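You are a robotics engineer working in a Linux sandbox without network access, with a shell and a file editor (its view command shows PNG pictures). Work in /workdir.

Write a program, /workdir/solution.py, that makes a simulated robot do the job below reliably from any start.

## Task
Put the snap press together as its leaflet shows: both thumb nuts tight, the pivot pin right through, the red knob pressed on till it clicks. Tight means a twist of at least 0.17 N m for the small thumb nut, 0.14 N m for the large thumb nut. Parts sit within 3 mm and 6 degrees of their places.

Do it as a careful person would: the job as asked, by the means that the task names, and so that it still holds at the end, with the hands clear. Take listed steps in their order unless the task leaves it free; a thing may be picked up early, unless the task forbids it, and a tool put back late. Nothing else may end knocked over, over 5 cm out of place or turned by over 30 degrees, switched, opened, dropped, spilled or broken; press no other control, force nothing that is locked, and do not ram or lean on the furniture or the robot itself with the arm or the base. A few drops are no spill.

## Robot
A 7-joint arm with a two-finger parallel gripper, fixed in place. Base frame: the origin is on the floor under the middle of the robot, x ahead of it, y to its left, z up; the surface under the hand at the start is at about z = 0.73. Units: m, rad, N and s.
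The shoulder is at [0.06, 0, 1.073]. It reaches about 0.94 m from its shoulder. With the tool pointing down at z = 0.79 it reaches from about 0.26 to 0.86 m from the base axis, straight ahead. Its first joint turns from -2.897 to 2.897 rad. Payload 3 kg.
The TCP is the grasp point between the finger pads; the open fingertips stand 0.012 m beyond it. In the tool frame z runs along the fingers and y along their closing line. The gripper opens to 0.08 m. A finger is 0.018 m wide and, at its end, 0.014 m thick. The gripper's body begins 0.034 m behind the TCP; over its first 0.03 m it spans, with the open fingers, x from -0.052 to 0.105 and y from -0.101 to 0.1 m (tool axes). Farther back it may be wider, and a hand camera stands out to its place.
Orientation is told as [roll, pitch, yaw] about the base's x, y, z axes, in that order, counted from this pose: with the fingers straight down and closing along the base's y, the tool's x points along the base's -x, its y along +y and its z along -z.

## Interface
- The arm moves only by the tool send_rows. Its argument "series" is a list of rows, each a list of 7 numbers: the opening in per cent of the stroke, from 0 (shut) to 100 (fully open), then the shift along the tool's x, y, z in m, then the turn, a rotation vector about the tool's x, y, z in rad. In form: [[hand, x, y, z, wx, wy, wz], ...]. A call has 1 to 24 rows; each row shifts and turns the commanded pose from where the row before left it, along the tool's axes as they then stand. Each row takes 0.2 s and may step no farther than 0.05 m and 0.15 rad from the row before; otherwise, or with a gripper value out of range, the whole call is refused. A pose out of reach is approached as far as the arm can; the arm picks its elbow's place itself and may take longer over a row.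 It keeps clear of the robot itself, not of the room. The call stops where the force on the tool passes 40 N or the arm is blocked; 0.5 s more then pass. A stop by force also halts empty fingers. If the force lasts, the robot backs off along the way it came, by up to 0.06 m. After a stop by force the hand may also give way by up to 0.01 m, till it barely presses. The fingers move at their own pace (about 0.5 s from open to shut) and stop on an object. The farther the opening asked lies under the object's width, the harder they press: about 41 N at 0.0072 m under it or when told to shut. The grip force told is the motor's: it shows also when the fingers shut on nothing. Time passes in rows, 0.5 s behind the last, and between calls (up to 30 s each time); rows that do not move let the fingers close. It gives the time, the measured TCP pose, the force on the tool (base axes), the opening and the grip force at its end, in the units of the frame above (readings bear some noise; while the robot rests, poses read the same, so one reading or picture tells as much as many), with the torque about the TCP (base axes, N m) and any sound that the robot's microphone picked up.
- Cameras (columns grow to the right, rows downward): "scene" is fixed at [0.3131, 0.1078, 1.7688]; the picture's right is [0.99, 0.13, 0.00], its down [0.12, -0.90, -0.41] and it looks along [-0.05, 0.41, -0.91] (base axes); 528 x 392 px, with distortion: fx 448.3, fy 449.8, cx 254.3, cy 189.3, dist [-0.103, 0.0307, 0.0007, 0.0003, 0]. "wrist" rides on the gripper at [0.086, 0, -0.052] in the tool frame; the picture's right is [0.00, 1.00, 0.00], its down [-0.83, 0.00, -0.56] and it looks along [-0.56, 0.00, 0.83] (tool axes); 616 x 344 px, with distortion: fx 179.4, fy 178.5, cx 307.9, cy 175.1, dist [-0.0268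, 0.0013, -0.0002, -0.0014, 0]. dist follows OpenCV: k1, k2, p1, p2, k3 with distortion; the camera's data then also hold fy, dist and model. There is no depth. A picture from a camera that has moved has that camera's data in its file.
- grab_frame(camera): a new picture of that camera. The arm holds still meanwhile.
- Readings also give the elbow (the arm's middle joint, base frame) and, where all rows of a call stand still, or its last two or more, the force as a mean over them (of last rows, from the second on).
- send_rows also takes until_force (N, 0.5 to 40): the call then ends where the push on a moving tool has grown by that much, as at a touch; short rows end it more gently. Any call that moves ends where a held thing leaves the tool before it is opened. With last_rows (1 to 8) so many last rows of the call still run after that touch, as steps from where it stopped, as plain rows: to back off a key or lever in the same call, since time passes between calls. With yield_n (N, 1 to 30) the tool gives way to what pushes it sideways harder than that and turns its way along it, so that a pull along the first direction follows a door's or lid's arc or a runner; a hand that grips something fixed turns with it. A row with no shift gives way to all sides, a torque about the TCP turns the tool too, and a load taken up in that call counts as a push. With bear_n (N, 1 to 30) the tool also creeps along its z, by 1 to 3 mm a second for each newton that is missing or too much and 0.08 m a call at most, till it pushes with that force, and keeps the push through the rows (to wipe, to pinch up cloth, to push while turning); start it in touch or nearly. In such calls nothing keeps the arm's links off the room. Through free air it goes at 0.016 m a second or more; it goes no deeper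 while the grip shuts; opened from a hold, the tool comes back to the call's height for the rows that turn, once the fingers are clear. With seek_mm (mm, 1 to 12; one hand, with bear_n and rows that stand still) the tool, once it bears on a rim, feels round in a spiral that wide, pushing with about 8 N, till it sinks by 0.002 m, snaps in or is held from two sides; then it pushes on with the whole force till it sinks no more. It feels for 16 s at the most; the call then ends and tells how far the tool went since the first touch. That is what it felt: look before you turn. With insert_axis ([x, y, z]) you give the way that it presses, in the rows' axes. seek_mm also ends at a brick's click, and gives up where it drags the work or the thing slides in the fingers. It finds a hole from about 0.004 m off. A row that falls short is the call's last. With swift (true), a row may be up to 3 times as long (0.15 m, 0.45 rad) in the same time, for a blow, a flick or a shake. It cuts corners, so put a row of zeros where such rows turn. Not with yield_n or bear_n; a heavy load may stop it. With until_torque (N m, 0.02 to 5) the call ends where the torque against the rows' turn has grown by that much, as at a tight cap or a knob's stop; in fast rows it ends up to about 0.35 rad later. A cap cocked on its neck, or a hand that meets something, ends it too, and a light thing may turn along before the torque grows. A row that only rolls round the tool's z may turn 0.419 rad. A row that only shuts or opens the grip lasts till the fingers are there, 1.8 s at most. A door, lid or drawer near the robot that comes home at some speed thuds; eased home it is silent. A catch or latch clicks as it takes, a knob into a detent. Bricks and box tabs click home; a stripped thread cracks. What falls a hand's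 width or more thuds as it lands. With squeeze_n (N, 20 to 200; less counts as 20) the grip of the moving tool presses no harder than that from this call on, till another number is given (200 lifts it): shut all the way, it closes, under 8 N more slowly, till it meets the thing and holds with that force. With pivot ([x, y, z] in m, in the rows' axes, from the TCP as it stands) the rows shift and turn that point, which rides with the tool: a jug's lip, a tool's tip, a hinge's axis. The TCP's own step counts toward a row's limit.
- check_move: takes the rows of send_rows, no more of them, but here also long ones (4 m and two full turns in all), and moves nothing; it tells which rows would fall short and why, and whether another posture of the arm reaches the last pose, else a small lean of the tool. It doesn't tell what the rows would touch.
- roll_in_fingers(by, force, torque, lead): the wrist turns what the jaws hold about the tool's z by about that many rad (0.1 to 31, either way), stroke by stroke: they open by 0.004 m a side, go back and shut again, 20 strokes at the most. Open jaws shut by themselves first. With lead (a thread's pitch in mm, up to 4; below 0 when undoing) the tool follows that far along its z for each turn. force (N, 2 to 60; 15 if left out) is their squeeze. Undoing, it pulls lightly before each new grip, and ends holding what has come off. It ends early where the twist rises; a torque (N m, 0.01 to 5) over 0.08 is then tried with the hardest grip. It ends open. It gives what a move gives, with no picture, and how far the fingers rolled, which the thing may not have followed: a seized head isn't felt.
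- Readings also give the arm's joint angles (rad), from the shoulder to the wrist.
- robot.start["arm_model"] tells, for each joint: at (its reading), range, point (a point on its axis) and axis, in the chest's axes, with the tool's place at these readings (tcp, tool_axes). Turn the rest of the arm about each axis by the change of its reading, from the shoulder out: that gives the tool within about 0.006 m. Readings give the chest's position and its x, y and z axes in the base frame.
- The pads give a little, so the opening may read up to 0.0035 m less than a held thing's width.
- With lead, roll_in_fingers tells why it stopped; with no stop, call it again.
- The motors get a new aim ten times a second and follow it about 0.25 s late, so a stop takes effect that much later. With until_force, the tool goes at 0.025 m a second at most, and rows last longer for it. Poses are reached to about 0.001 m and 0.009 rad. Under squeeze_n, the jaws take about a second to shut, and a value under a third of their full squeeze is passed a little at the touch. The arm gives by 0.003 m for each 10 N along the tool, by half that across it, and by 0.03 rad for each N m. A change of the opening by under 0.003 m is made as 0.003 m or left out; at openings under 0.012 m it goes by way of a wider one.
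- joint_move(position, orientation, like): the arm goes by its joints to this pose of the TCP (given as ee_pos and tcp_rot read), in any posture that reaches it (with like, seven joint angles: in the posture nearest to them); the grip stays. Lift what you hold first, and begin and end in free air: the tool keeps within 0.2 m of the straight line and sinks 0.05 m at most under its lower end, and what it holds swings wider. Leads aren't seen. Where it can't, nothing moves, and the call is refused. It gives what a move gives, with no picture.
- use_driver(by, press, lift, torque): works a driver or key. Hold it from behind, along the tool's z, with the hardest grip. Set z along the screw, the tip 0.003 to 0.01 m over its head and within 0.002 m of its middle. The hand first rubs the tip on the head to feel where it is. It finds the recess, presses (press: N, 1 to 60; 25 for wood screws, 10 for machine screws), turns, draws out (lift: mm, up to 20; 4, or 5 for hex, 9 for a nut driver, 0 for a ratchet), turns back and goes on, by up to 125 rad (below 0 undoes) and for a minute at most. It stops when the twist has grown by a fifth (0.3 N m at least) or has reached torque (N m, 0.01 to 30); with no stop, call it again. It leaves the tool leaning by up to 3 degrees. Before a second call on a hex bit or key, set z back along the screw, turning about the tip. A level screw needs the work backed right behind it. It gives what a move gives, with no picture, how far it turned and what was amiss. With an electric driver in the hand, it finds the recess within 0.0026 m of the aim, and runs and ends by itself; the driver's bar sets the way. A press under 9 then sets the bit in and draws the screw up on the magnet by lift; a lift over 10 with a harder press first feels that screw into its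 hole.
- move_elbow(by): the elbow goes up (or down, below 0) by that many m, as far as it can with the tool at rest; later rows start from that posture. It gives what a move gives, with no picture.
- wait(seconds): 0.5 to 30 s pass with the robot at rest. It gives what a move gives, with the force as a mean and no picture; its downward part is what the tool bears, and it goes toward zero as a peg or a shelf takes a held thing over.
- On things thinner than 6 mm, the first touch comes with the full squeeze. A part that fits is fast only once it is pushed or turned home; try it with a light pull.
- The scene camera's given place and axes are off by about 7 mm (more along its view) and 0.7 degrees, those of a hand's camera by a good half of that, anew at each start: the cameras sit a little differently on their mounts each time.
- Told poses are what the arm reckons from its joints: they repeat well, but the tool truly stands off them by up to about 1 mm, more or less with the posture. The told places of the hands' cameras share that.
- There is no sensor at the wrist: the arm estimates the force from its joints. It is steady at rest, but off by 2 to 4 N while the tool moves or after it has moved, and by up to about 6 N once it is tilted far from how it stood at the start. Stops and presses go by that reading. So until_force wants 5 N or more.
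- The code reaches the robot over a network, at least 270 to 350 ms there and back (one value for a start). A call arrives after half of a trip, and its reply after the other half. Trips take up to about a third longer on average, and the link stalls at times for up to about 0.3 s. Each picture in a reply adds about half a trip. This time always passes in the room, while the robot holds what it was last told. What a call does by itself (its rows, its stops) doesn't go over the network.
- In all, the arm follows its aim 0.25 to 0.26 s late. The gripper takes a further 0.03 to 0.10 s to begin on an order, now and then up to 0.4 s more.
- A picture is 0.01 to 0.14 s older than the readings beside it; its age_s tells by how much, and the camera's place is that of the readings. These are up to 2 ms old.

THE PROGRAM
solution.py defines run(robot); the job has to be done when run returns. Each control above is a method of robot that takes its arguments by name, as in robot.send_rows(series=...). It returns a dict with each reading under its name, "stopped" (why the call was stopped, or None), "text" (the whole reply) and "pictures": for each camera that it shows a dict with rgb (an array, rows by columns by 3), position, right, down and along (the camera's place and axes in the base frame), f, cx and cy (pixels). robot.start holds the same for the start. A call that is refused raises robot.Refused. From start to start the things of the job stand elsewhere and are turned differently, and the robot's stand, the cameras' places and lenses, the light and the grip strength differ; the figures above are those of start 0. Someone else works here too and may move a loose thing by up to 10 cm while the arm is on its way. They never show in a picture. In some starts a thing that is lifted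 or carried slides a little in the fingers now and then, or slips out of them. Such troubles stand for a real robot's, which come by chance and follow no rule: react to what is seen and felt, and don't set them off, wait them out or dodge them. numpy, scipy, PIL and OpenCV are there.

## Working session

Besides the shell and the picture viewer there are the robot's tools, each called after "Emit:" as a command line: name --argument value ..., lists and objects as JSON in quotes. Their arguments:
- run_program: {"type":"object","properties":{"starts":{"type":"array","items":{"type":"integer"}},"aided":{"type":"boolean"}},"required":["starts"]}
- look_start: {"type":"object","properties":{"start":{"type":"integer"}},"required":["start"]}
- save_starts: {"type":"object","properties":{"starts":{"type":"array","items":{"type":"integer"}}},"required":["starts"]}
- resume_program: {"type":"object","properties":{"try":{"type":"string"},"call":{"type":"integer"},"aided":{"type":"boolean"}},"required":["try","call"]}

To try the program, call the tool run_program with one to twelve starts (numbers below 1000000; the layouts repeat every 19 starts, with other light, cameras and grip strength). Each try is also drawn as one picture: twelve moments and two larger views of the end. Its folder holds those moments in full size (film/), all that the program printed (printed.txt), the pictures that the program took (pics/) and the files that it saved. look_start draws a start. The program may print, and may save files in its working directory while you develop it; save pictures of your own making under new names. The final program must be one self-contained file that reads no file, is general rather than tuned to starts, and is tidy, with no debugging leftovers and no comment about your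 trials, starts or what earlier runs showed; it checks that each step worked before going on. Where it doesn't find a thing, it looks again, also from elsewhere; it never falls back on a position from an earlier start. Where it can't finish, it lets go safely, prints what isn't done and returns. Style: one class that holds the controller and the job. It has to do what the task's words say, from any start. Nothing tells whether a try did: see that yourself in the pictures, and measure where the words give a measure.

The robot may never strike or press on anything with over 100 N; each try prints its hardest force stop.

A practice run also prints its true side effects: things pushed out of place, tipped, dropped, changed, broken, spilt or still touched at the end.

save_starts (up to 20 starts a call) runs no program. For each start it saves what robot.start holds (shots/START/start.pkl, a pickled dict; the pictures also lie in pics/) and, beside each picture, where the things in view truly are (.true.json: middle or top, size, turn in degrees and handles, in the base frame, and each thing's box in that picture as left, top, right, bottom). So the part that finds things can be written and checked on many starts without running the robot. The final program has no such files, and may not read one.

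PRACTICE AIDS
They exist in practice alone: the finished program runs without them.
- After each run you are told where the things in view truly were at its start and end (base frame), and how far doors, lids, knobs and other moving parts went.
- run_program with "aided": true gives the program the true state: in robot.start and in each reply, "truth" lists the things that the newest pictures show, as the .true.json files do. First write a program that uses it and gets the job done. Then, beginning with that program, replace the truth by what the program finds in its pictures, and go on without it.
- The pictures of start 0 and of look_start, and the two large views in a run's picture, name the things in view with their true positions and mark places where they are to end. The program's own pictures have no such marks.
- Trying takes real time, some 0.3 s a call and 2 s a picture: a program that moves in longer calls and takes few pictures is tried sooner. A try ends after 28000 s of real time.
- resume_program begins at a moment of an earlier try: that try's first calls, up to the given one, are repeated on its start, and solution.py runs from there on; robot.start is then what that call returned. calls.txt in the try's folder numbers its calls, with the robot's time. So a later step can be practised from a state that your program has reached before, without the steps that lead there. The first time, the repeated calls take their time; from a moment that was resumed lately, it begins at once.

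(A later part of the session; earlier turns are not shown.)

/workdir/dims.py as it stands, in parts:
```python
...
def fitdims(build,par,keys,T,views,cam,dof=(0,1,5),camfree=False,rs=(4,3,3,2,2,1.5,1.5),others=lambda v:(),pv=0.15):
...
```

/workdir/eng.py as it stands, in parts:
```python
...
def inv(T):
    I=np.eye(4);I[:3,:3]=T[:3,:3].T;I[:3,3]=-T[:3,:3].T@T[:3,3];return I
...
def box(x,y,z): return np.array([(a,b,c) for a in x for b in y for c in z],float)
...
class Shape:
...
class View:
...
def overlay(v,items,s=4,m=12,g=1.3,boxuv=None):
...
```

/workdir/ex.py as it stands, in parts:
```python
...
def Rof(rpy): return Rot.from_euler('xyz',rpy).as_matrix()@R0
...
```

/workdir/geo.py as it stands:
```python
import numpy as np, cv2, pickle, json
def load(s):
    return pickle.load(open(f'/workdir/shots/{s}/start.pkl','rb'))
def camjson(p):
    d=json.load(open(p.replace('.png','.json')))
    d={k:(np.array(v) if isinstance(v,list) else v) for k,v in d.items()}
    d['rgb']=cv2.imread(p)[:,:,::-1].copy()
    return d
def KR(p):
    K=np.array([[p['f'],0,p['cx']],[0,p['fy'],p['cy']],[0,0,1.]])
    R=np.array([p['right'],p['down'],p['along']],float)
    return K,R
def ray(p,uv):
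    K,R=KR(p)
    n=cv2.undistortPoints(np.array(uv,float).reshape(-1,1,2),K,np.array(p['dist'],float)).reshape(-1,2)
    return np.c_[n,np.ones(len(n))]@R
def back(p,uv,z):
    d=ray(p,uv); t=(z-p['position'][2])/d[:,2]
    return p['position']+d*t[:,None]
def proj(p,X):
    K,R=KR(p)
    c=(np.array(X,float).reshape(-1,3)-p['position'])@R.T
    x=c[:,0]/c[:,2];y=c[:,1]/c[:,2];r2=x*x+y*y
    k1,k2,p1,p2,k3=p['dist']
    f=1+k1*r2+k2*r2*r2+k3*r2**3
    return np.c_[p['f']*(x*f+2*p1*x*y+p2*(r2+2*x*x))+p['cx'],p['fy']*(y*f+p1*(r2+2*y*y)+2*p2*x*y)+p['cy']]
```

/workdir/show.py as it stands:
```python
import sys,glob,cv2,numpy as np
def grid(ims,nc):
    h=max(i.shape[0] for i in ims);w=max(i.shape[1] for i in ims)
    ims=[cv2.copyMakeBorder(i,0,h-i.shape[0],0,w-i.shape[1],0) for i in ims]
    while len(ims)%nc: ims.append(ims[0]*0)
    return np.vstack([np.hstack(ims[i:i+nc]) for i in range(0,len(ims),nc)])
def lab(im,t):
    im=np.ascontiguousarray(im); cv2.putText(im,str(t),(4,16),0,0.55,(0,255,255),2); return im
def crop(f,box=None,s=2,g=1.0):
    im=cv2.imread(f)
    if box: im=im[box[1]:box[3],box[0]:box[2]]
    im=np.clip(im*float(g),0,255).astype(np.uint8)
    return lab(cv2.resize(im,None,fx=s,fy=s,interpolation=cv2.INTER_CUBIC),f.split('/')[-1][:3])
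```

View /workdir/v/a.png

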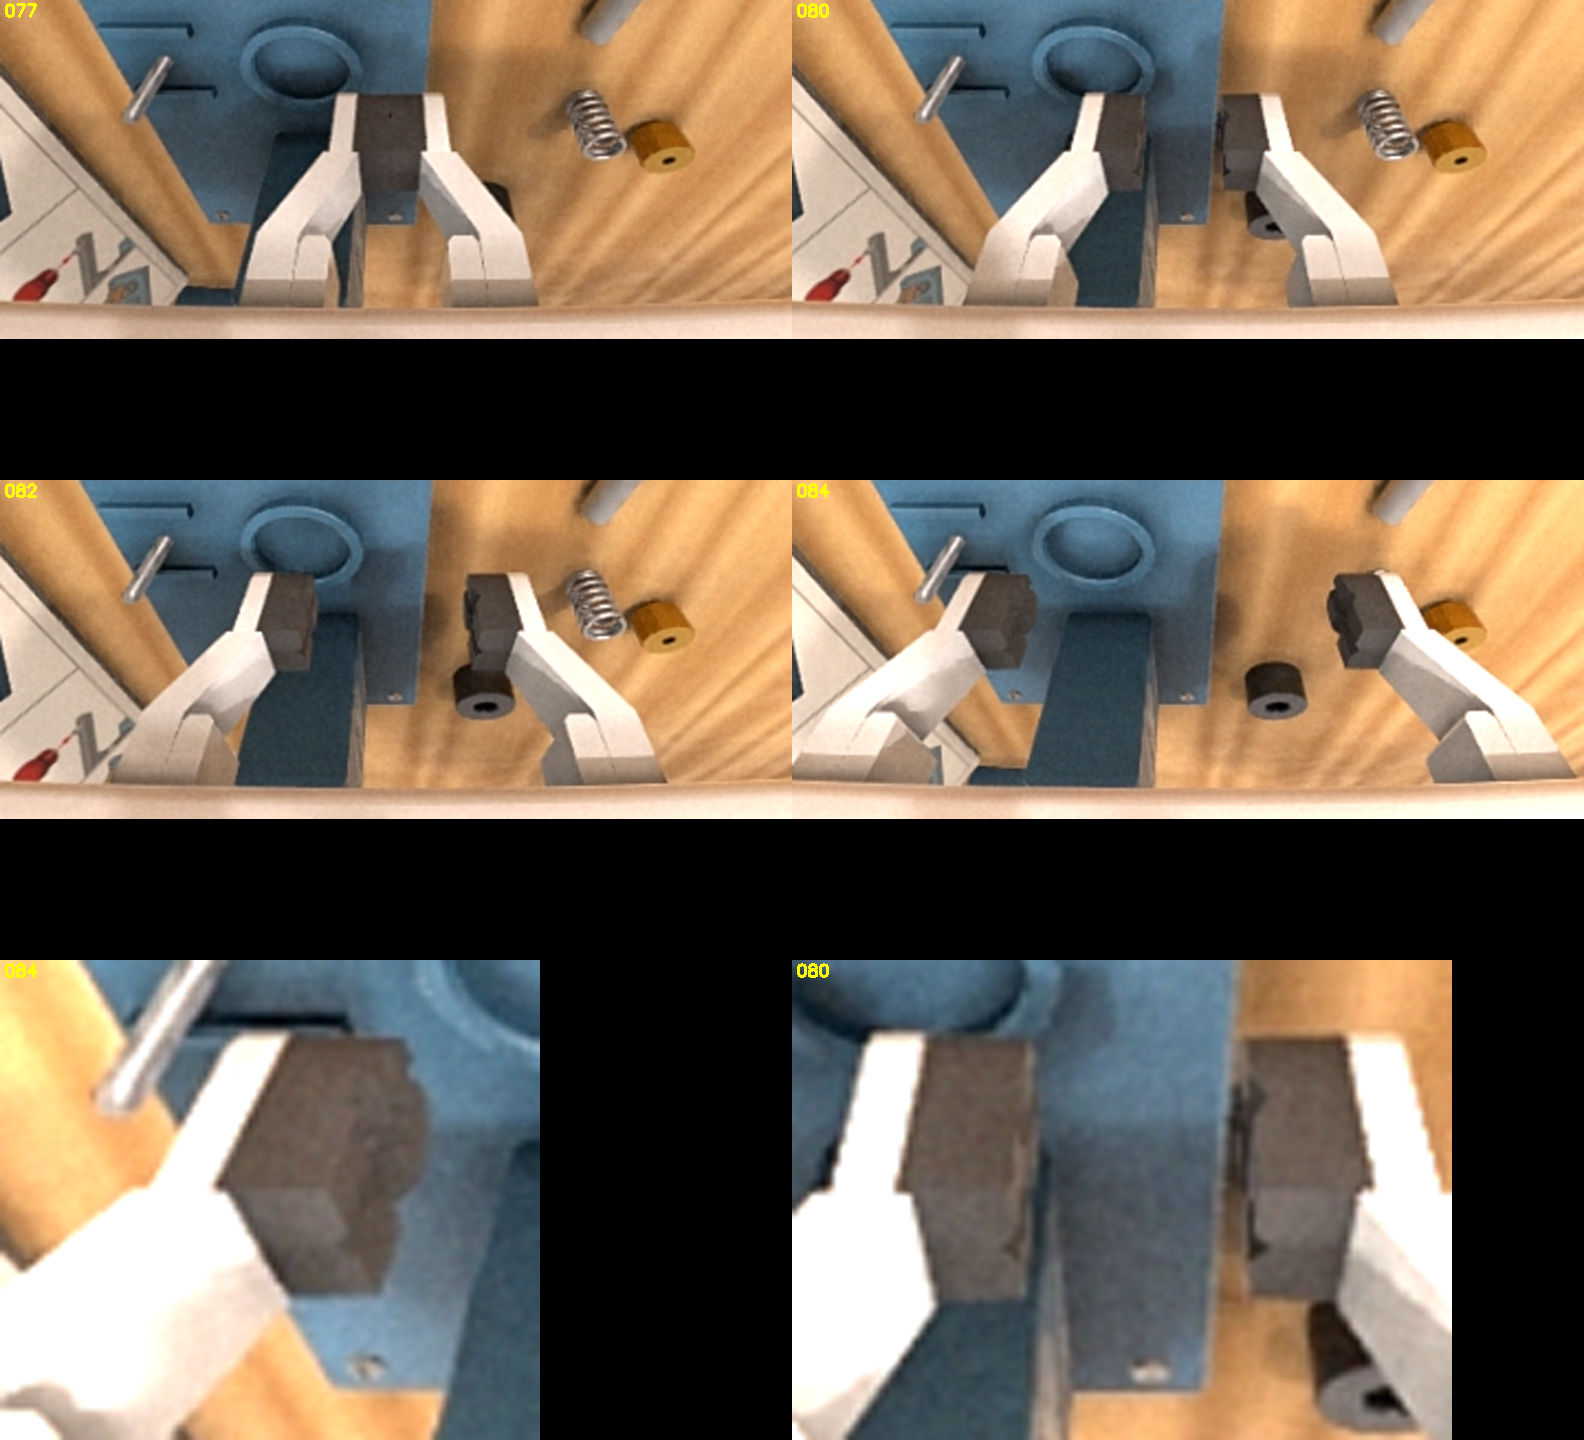

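```bash
cd /workdir; export OMP_NUM_THREADS=1 OPENBLAS_NUM_THREADS=1; cat > d5.py <<'E'
from dims import *
par,Tb,cam=pickle.load(open('b2.pkl','rb'))
# finger dims in the tool frame; a view's told pose is rebuilt relative to the tool
a=np.radians(34.2)
fs=sorted(glob.glob('runs/006_start9/pics/*_wrist.png'))[1:]
from ex import Rof
for f in fs[:1]+sorted(glob.glob('runs/004_start9/pics/000_wrist.png')):
    v=View(camjson(f));print(v.told.round(4))
import json
from geo import load
M=[]
for s in range(19):
    d=load(s);v=View(d['pictures']['wrist']);T=np.eye(4);T[:3,:3]=Rof(d['tcp_rot']);T[:3,3]=d['ee_pos'];M.append(inv(T)@v.told)
M=np.array(M);print(M.mean(0).round(5),M.std(0).round(5),np.degrees(np.arctan2(M.mean(0)[0,2],M.mean(0)[2,2])))
TC=M.mean(0);TC[:3,:3]=Rot.from_matrix(TC[:3,:3]).as_matrix()
out=[]
for f,w in zip(fs,(0,20.1,39.9,79.9)):
    v=View(camjson(f));v.told=TC
    def fing(p):
        g=type('G',(),p);S=[]
        for s in(1,-1):
            S+=[box((-g.x,g.x),(s*(w/2),s*(w/2+g.y)),(g.z0,g.z1))]
        return Shape(S,step=1)
    p,T,_=fitdims(fing,dict(x=8.75,y=7.6,z0=-5.7,z1=12),['y','z0','z1'],np.eye(4),[v],cam,(1,),rs=(2,2,1.5,1.5),pv=0.001)
    out.append(overlay(v,[(fing(p),T)],6,20))
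cv2.imwrite('v/a.png',grid(out[2:],1))
E
python3 d5.py | grep -v dv
```

```text
[[-1.000e+00 -3.100e-03  3.300e-03  6.387e-01]
 [-7.000e-04  8.289e-01  5.594e-01 -1.303e-01]
 [-4.500e-03  5.594e-01 -8.289e-01  8.520e-01]
 [ 0.000e+00  0.000e+00  0.000e+00  1.000e+00]]
[[-1.8000e-03  8.2710e-01  5.6200e-01  3.5530e-01]
 [ 1.0000e+00  2.2000e-03 -2.0000e-04  3.6900e-02]
 [-1.4000e-03  5.6200e-01 -8.2710e-01  1.1559e+00]
 [ 0.0000e+00  0.0000e+00  0.0000e+00  1.0000e+00]]
[[ 1.6000e-04 -8.2701e-01 -5.6218e-01  8.6310e-02]
 [ 1.0000e+00  2.6000e-04 -1.0000e-04 -1.0000e-04]
 [ 2.3000e-04 -5.6218e-01  8.2701e-01 -5.2430e-02]
 [ 0.0000e+00  0.0000e+00  0.0000e+00  1.0000e+00]] [[0.0014  0.00049 0.00072 0.0008 ]
 [0.      0.00115 0.00139 0.00079]
 [0.00113 0.00072 0.00049 0.00016]
 [0.      0.      0.      0.     ]] -34.20674885674859
med res 0.083 n 120 pose [0.     0.0001 0.    ] [0. 0. 0.]
{'y': 7.62, 'z0': -5.52, 'z1': 12.52}
med res 0.403 n 258 pose [ 0.     -0.0004  0.    ] [0. 0. 0.]
{'y': 8.08, 'z0': -5.52, 'z1': 11.52}
med res 0.172 n 258 pose [ 0.     -0.0005  0.    ] [0. 0. 0.]
{'y': 8.24, 'z0': -5.5, 'z1': 11.02}
med res 0.291 n 264 pose [ 0.     -0.0004  0.    ] [0. 0. 0.]
{'y': 8.5, 'z0': -5.44, 'z1': 11.61}
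```

View /workdir/v/a.png

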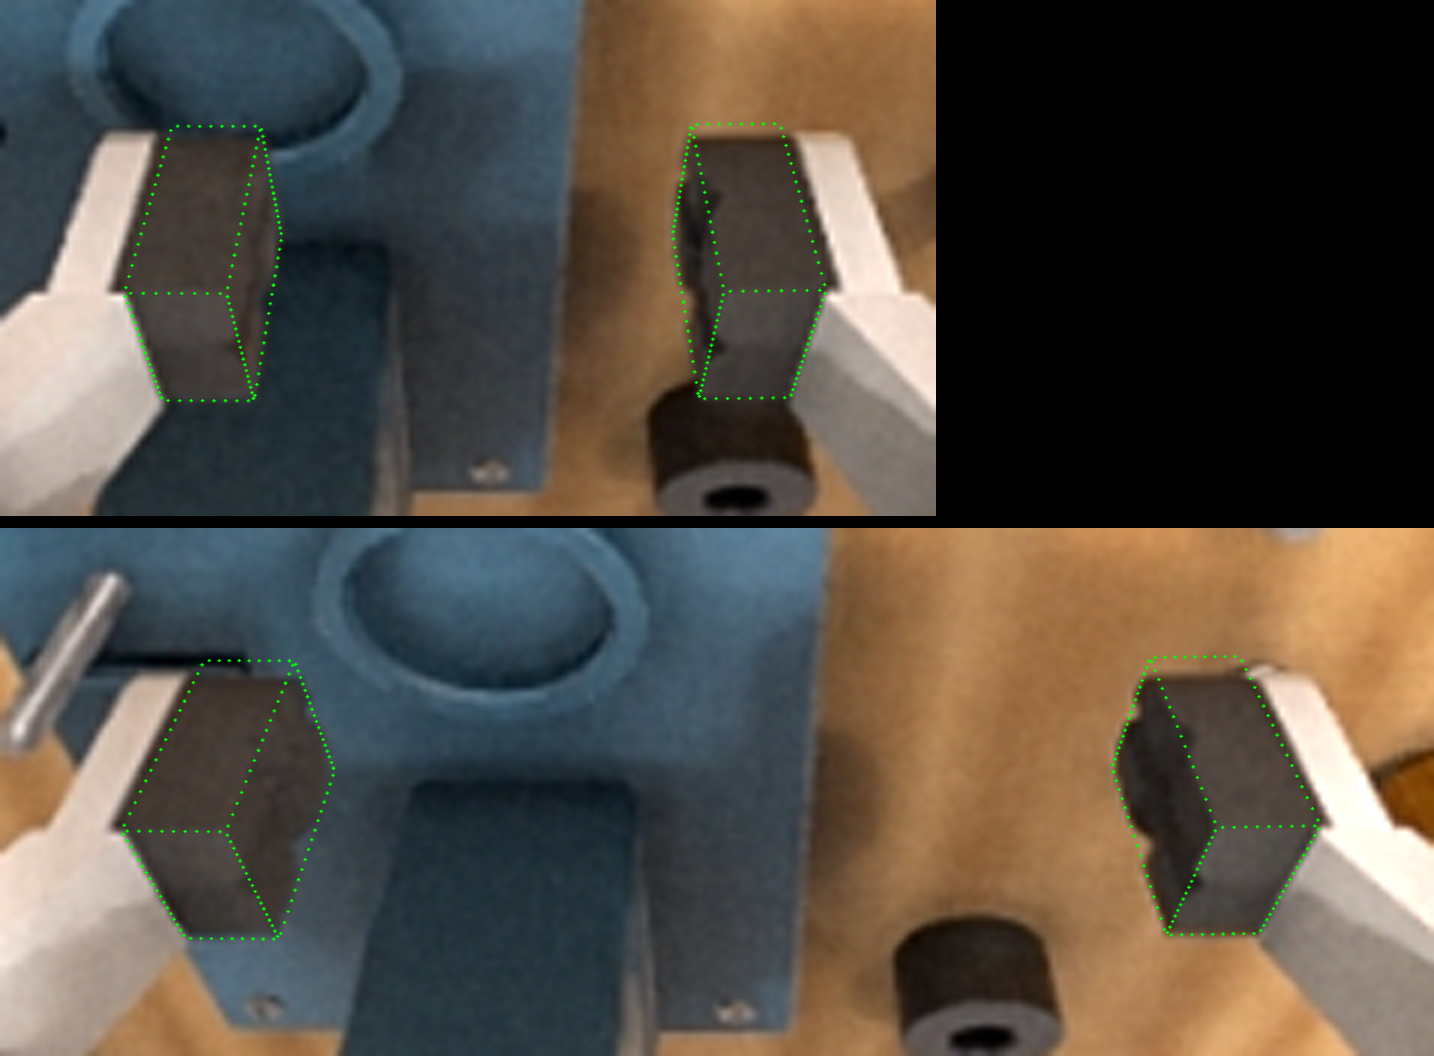

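```bash
mkdir -p /workdir/src; cd /workdir/src; cat > a_geo.py <<'E'
"""Puts the snap press together as its leaflet shows.

Lengths are in m, except in the drawings of the parts, which are in mm. A pose is a 4 x 4 matrix.
The press frame has its origin on the bench under the ring seat, x along the lever, y toward the
hem guide and z up.
"""
from types import SimpleNamespace

import cv2
import numpy as np
from scipy.spatial import ConvexHull
from scipy.spatial.transform import Rotation

MM = 1e-3
UP = np.array([0.0, 0.0, 1.0])
FINGERS_DOWN = np.diag([-1.0, 1.0, -1.0])


# ---------------------------------------------------------------- poses

def pose(place=(0, 0, 0), turn=(0, 0, 0)):
    """A pose from a place and a rotation vector or matrix."""
    out = np.eye(4)
    out[:3, :3] = turn if np.ndim(turn) == 2 else Rotation.from_rotvec(turn).as_matrix()
    out[:3, 3] = place
    return out


def flat(x, y, z, yaw=0.0):
    return pose((x, y, z), (0, 0, yaw))


def invert(frame):
    return pose(-frame[:3, :3].T @ frame[:3, 3], frame[:3, :3].T)


def apply(frame, points):
    return np.asarray(points) @ frame[:3, :3].T + frame[:3, 3]


def shifted(frame, by):
    return pose(frame[:3, 3] + by, frame[:3, :3])


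def turn_of(frame):
    return Rotation.from_matrix(frame[:3, :3]).as_rotvec()


def length(vector):
    return np.linalg.norm(vector, axis=-1)


def unit(vector):
    return vector / (length(vector)[..., None] + 1e-12)


def tool_angles(tool):
    """The tool's lean (a level rotation vector) and its heading, within the wrist's range."""
    axis = np.cross(tool[:3, 2], UP)
    lean = unit(axis) * np.arctan2(length(axis), -tool[2, 2])
    level = pose(turn=-lean)[:3, :3] @ tool[:3, :3] @ FINGERS_DOWN
    bearing = np.arctan2(tool[1, 3], tool[0, 3])
    heading = np.arctan2(level[1, 0], level[0, 0])
    return lean, bearing + (heading - bearing + 0.75 * np.pi) % (2 * np.pi) - 0.75 * np.pi


def tool_pose(place, heading, lean=(0, 0, 0)):
    return pose(place, lean) @ flat(0, 0, 0, heading) @ pose(turn=FINGERS_DOWN)


# ---------------------------------------------------------------- shapes, drawn in mm

def box(xs, ys, zs):
    return np.array([(x, y, z) for x in xs for y in ys for z in zs], float)


def rounded_box(xs, ys, zs, radius):
    corners = box(xs, ys, zs)
    outward = np.sign(corners - corners.mean(0))
    bulges = unit(box((0, 1), (0, 1), (0, 1))[1:])
    return np.vstack([corners + outward * radius * (bulge - 1) for bulge in bulges])


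def circle(radius, z, at=(0, 0), corners=24):
    angles = np.arange(corners) * 2 * np.pi / corners
    return np.c_[at[0] + radius * np.cos(angles), at[1] + radius * np.sin(angles), np.full(corners, z)]


def lathe(*profile, at=(0, 0)):
    """A round solid from (radius, z) pairs."""
    return np.vstack([circle(radius, z, at) for radius, z in profile])


def rectangle(xs, ys, z):
    return box(xs, ys, [z])[[0, 1, 3, 2]]


def along_y(points):
    return points[:, [0, 2, 1]]


def make_shape(solids, rims=()):
    """Convex solids and the rims (loop, normal) of holes and marks on their faces.

    The shape holds the solids' planes and corners, samples of all edges, and a skin of points.
    """
    planes, corners, edges, skin = [], [], [], []
    for owner, points in enumerate(solids):
        hull = ConvexHull(points)
        normals = hull.equations[:, :3]
        planes.append(np.unique(hull.equations.round(5), axis=0) * [1, 1, 1, MM])
        corners.append(points[hull.vertices] * MM)
        for i, triangle in enumerate(hull.simplices):
            a, b, c = points[triangle]
            steps = np.linspace(0, 1, 2 + int(length(points[triangle] - [b, c, a]).max() / 4))
            skin += [a + u * (b - a) + v * (c - a) for u in steps for v in steps if u + v < 1.001]
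            for opposite, j in enumerate(hull.neighbors[i]):
                bend = normals[i] @ normals[j]
                if j > i and bend < 0.99999:
                    edges.append((*points[np.delete(triangle, opposite)], normals[i], normals[j], bend < 0.6, owner))
    for loop, normal in rims:
        edges += [(a, b, normal, normal, True, -1) for a, b in zip(loop, np.roll(loop, 1, 0))]
    samples = []
    for a, b, left, right, sharp, owner in edges:
        count = max(1, round(length(b - a) / 2))
        samples += [[*(a + share * (b - a)) * MM, *unit(b - a), *left, *right, sharp, owner, length(b - a) * MM / count]
                    for share in (np.arange(count) + 0.5) / count]
    samples = np.array(samples)
    for owner, faces in enumerate(planes):
        outside = (samples[:, :3] @ faces[:, :3].T + faces[:, 3]).max(1) > 1e-4
        samples = samples[outside | np.isin(samples[:, 13], (owner, -1))]
    skin = np.array(skin)
    skin = skin[np.unique((skin / 3).round(), axis=0, return_index=True)[1]] * MM
    every = np.vstack(corners)
    return SimpleNamespace(
        planes=planes, corners=corners, skin=skin, middle=(every.min(0) + every.max(0)) / 2,
        radius=length(np.ptp(every, axis=0)) / 2, point=samples[:, :3], tangent=samples[:, 3:6],
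        left=samples[:, 6:9], right=samples[:, 9:12], sharp=samples[:, 12] > 0, span=samples[:, 14])


def hidden(shape, frame, eye, points):
    """Which of the points the shape hides from the eye."""
    eye, points = apply(invert(frame), eye), apply(invert(frame), points)
    out = np.zeros(len(points), bool)
    for faces, corners in zip(shape.planes, shape.corners):
        middle = corners.mean(0)
        near = length(np.cross(unit(points - eye), middle - eye)) < length(corners - middle).max()
        start = faces[:, :3] @ eye + faces[:, 3] + 1e-4
        end = points[near] @ faces[:, :3].T + faces[:, 3] + 1e-4
        cut = start / np.where(start == end, 1e-12, start - end)
        enters, leaves = np.where(start > end, cut, 0).max(1), np.where(start < end, cut, 1).min(1)
        out[near] |= np.maximum(enters, 0) < np.minimum(leaves, 1)
    return out

E
cat > b_parts.py <<'E'

BASE = make_shape(
    [rounded_box((-150, 50), (-50, 80), (-2, 14), 3), rounded_box((-140.3, -47.1), (-20, 20), (5, 80), 3),
     np.vstack([box((-126, -104), (-11, 11), (70, 104.7)), box((-123.2, -106.8), (-8.2, 8.2), [107.5])]),
     lathe((4, 95), (4, 123.3), (2, 125.3), at=(-115, 0)), lathe((23.7, 10), (23.7, 18.4)),
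     lathe((3, 10), (3, 39.5), (1, 41.5), at=(0, 56))],
    [(circle(19.1, 18.4), UP), (along_y(rectangle((-123.8, -63.3), (38, 60.5), -20)), (0, -1, 0))])
LEAFLET = make_shape([box((-210, 210), (0, 193), [0]).tolist() + box((-210, 210), [146], [262])[:, :].tolist()] if 0 else
                     [np.vstack([box((-210, 210), (0, 193), [0]), box((-210, 210), [146], [262])])])
FINGER = make_shape([box((-9, 9), (0, 15), (-6, 12)),
                     np.vstack([box((-9, 9), (7, 15), [-5]), box((-11, 11), (10, 27), (-25, -40))])])
E
sed -i 's/^LEAFLET = .*/LEAFLET = make_shape(/' b_parts.py
cat > c_see.py <<'E'

# ---------------------------------------------------------------- pictures

def make_view(picture):
    """A picture with its camera; blockers lists the (shape, pose) pairs that hide things in it."""
    axes = Rotation.from_matrix(np.array([picture['right'], picture['down'], picture['along']]).T)
    told = pose(picture['position'], axes.as_matrix())
    return SimpleNamespace(
        image=cv2.GaussianBlur(picture['rgb'].astype(np.float32), (0, 0), 0.6), told=told, camera=told,
        focal=np.array([picture['f'], picture['fy']]), centre=np.array([picture['cx'], picture['cy']]),
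        distortion=np.array(picture['dist'], float), blockers=[])


def project(view, points, camera=None):
    local = apply(invert(view.camera if camera is None else camera), points)
    depth = np.maximum(local[..., 2], 1e-3)
    x, y = np.clip(local[..., 0] / depth, -4, 4), np.clip(local[..., 1] / depth, -4, 4)
    k1, k2, p1, p2, k3 = view.distortion
    r2 = np.minimum(x * x + y * y, 6)
    gain = 1 + r2 * (k1 + r2 * (k2 + r2 * k3))
    return np.stack([x * gain + 2 * p1 * x * y + p2 * (r2 + 2 * x * x),
                     y * gain + 2 * p2 * x * y + p1 * (r2 + 2 * y * y)], -1) * view.focal + view.centre


def back_project(view, pixels, height):
    """Where the rays of these pixels reach the height."""
    pixels = np.asarray(pixels, float)
    plain = cv2.undistortPoints(((pixels - view.centre) / view.focal).reshape(-1, 1, 2), np.eye(3), view.distortion)
    rays = np.c_[plain[:, 0], np.ones(len(plain))] @ view.camera[:3, :3].T
    points = view.camera[:3, 3] + rays * (height - view.camera[2, 3]) / np.minimum(rays[:, 2:], -1e-3)
    return points.reshape(*pixels.shape[:-1], 3)


def in_picture(view, pixels, margin=3):
    return ((pixels > margin) & (pixels < np.array(view.image.shape[1::-1]) - 1 - margin)).all(-1)


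def in_sight(view, points, blockers=()):
    seen = in_picture(view, project(view, points))
    for shape, frame in [*view.blockers, *blockers]:
        seen[seen] = ~hidden(shape, frame, view.camera[:3, 3], points[seen])
    return seen


def silhouette(view, shape, frame, corner=(0, 0), size=None):
    mask = np.zeros(view.image.shape[:2] if size is None else size, np.uint8)
    for corners in shape.corners:
        pixels = (project(view, apply(frame, corners)) - corner) * 8
        cv2.fillConvexPoly(mask, cv2.convexHull(pixels.astype(np.int32)), 1, cv2.LINE_8, 3)
    return mask


def outline(view, shape, frame, blockers=()):
    """Samples of the edges in sight: their points (shape's frame), pixels, normals and weights."""
    eye = view.camera[:3, 3]
    toward = apply(invert(frame), eye) - shape.point
    left, right = (toward * shape.left).sum(1) > 0, (toward * shape.right).sum(1) > 0
    index = np.flatnonzero((left != right) | (shape.sharp & left))
    index = index[in_sight(view, apply(frame, shape.point[index]), [(shape, frame), *blockers])]
    points = shape.point[index]
    pixels = project(view, apply(frame, points))
    runs = project(view, apply(frame, points + shape.tangent[index] * shape.span[index, None])) - pixels
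    return points, pixels, unit(runs[:, ::-1] * [-1, 1]), np.minimum(length(runs), 4)


def nearest_edges(view, pixels, normals, reach):
    """How far along each normal the picture has its likeliest edge, and how strong that is."""
    offsets = np.arange(-reach - 1, reach + 1.01, 0.5)
    across = pixels[:, None] + offsets[:, None] * normals[:, None]
    sideways = (normals[:, ::-1] * [0.7, -0.7])[:, None]
    profile = sum(cv2.remap(view.image, (across + side * sideways).astype(np.float32), None, cv2.INTER_CUBIC,
                            borderMode=cv2.BORDER_REPLICATE) for side in (-1, 0, 1)) / 3
    slope = length(profile[:, 2:] - profile[:, :-2])
    before, here, after, offsets = slope[:, :-2], slope[:, 1:-1], slope[:, 2:], offsets[2:-2]
    peaks = here * (here > before) * (here >= after)
    best = np.arange(len(pixels)), (peaks * np.exp(-(offsets / reach) ** 2)).argmax(1)
    fine = 0.25 * (before - after)[best] / np.minimum((before - 2 * here + after)[best], -1e-6)
    return offsets[best[1]] + np.clip(fine, -0.5, 0.5), peaks[best]


def fit_edges(views, shape, place, spreads, blockers=(), reaches=(4, 3, 2, 1.5, 1.5)):
    """Fits the shape's edges to the pictures.

    place(values) gives the shape's pose and the cameras' poses; spreads tells how far each value
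    is expected from zero. Returns the values and the share of the outline that lies on an edge.
    """
    spreads = np.asarray(spreads, float)
    values, support = np.zeros(len(spreads)), 0.0
    for reach in reaches:
        frame, cameras = place(values)
        nudged = [place(values + 1e-5 * axis) for axis in np.eye(len(values))]
        found = []
        for i, view in enumerate(views):
            view.camera = cameras[i]
            points, pixels, normals, weights = outline(view, shape, frame, blockers)
            if len(points):
                slopes = [((project(view, apply(other, points), moved[i]) - pixels) * normals).sum(1) / 1e-5
                          for other, moved in nudged]
                found.append(np.column_stack([*nearest_edges(view, pixels, normals, reach), weights, *slopes]))
        if not found:
            return values, 0.0
        found = np.vstack(found)
        misses, strengths, weights, slopes = *found[:, :3].T, found[:, 3:]
        step = np.zeros(len(values))
        for _ in range(6):
            trust = weights * np.minimum(strengths / 25, 1) / (1 + ((misses - slopes @ step) * 4 / reach) ** 2)
            step = np.linalg.solve(slopes.T @ (slopes * trust[:, None]) + np.diag(spreads ** -2),
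                                   slopes.T @ (trust * misses) - values / spreads ** 2)
        values = values + step
        support = np.average((abs(misses - slopes @ step) < 0.7) * np.minimum(strengths / 8, 1), weights=weights)
    for view, camera in zip(views, place(values)[1]):
        view.camera = camera
    return values, support


def match_outline(view, evidence, shape, frames, reach):
    """The pose whose silhouette, shifted by up to reach pixels, best covers the evidence."""
    best_score, best = -np.inf, None
    for frame in frames:
        pixels = project(view, apply(frame, np.vstack(shape.corners)))
        corner = np.floor(pixels.min(0)) - 4
        size = (np.ptp(pixels, axis=0) + 10).astype(int)
        if size.max() > 600:
            continue
        inner = silhouette(view, shape, frame, corner, size[::-1])
        around = cv2.dilate(inner, np.ones((7, 7))) - inner
        window = cv2.warpAffine(evidence, np.c_[np.eye(2), reach - corner], tuple(size + 2 * reach))
        scores = (cv2.matchTemplate(window, inner.astype(np.float32), cv2.TM_CCORR)
                  - cv2.matchTemplate(np.maximum(window, 0), around.astype(np.float32), cv2.TM_CCORR))
        _, score, _, at = cv2.minMaxLoc(scores / max(inner.sum(), 1))
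        if score > best_score:
            middle = apply(frame, shape.middle)
            moved = back_project(view, project(view, middle) + at - reach, middle[2])
            best_score, best = score, shifted(frame, moved - middle)
    return best_score, best

E
cat > /workdir/stage1.py <<'E'

class S1:
    def __init__(self, robot):
        self.robot=robot; self.read(robot.start); self.aim=self.tool; self.hand=100
    def read(self, reply):
        self.reply=reply
        self.tool=pose(reply['ee_pos'],Rotation.from_euler('xyz',reply['tcp_rot']).as_matrix()@FINGERS_DOWN)
    def move(self,target):
        (l0,h0),(l1,h1)=tool_angles(self.aim),tool_angles(target);p0,p1=self.aim[:3,3],target[:3,3]
        n=int(max(length(p1-p0)/0.045,(abs(h1-h0)+length(l1-l0))/0.14))+1
        P=[self.aim]+[tool_pose(p0+(p1-p0)*s,h0+(h1-h0)*s,l0+(l1-l0)*s) for s in np.arange(1,n+1)/n]
        rows=[[self.hand,*d[:3,3].tolist(),*turn_of(d).tolist()] for d in [invert(a)@b for a,b in zip(P,P[1:])]]
        for i in range(0,n,24): self.read(self.robot.send_rows(series=rows[i:i+24]))
        self.aim=target
        print(self.reply['stopped'],self.reply['joint angles'])
    def look(self):
        r=self.robot.grab_frame(camera='wrist');self.read(r) if 'ee_pos' in r else None
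        v=make_view(r['pictures']['wrist']);M=invert(self.tool)@v.told
        print((M[:3,3]*1000).round(2),turn_of(M).round(4),list(r))
        return v,r
def run(robot):
    import pickle
    s=S1(robot)
    v=make_view(robot.start['pictures']['scene'])
    im=v.image+4;blue=((np.log(im[...,2]/im[...,0])>0.25)&(np.log(im[...,1]/im[...,0])>0.12)).astype(np.uint8)
    n,l,st,c=cv2.connectedComponentsWithStats(cv2.morphologyEx(blue,cv2.MORPH_CLOSE,np.ones((3,3))));k=1+st[1:,4].argmax()
    c0=back_project(v,c[k],0.75)
    sc,T=match_outline(v,blue*np.float32(2)-1,BASE,[flat(*c0[:2],.73,a)@flat(.05,-.015,0) for a in np.radians(np.arange(0,360,4))],15)
    print(sc,T[:3,3],np.degrees(turn_of(T)))
    yaw=turn_of(T)[2]+np.pi/2;X=T[:3,0];out=[]
    for x,y,z,h,lean in ((.25,-.05,.25,0,.4),(0,-.05,.25,0,.4),(-.3,-.05,.25,0,.4),(-.02,0,.17,-1.5,0),(-.05,-.03,.17,0,0),(-.08,0,.17,1.57,0),(-.05,-.06,.17,3.0,-.3)):
        s.move(tool_pose(apply(T,(x,y,z)),yaw+h,-X*lean))
        v,r=s.look();out.append((r['pictures']['wrist'],s.tool,s.reply['width']))
    pickle.dump((T,out),open('survey.pkl','wb'))
E
cd /workdir; cat src/a_geo.py src/b_parts.py src/c_see.py stage1.py > solution.py; time python3 -c "import solution as s; print(len(s.BASE.point),len(s.BASE.skin),len(s.LEAFLET.skin))"
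```

```text
3880 10147 37491
real	0m2.112s
user	0m2.068s
sys	0m0.137s
```

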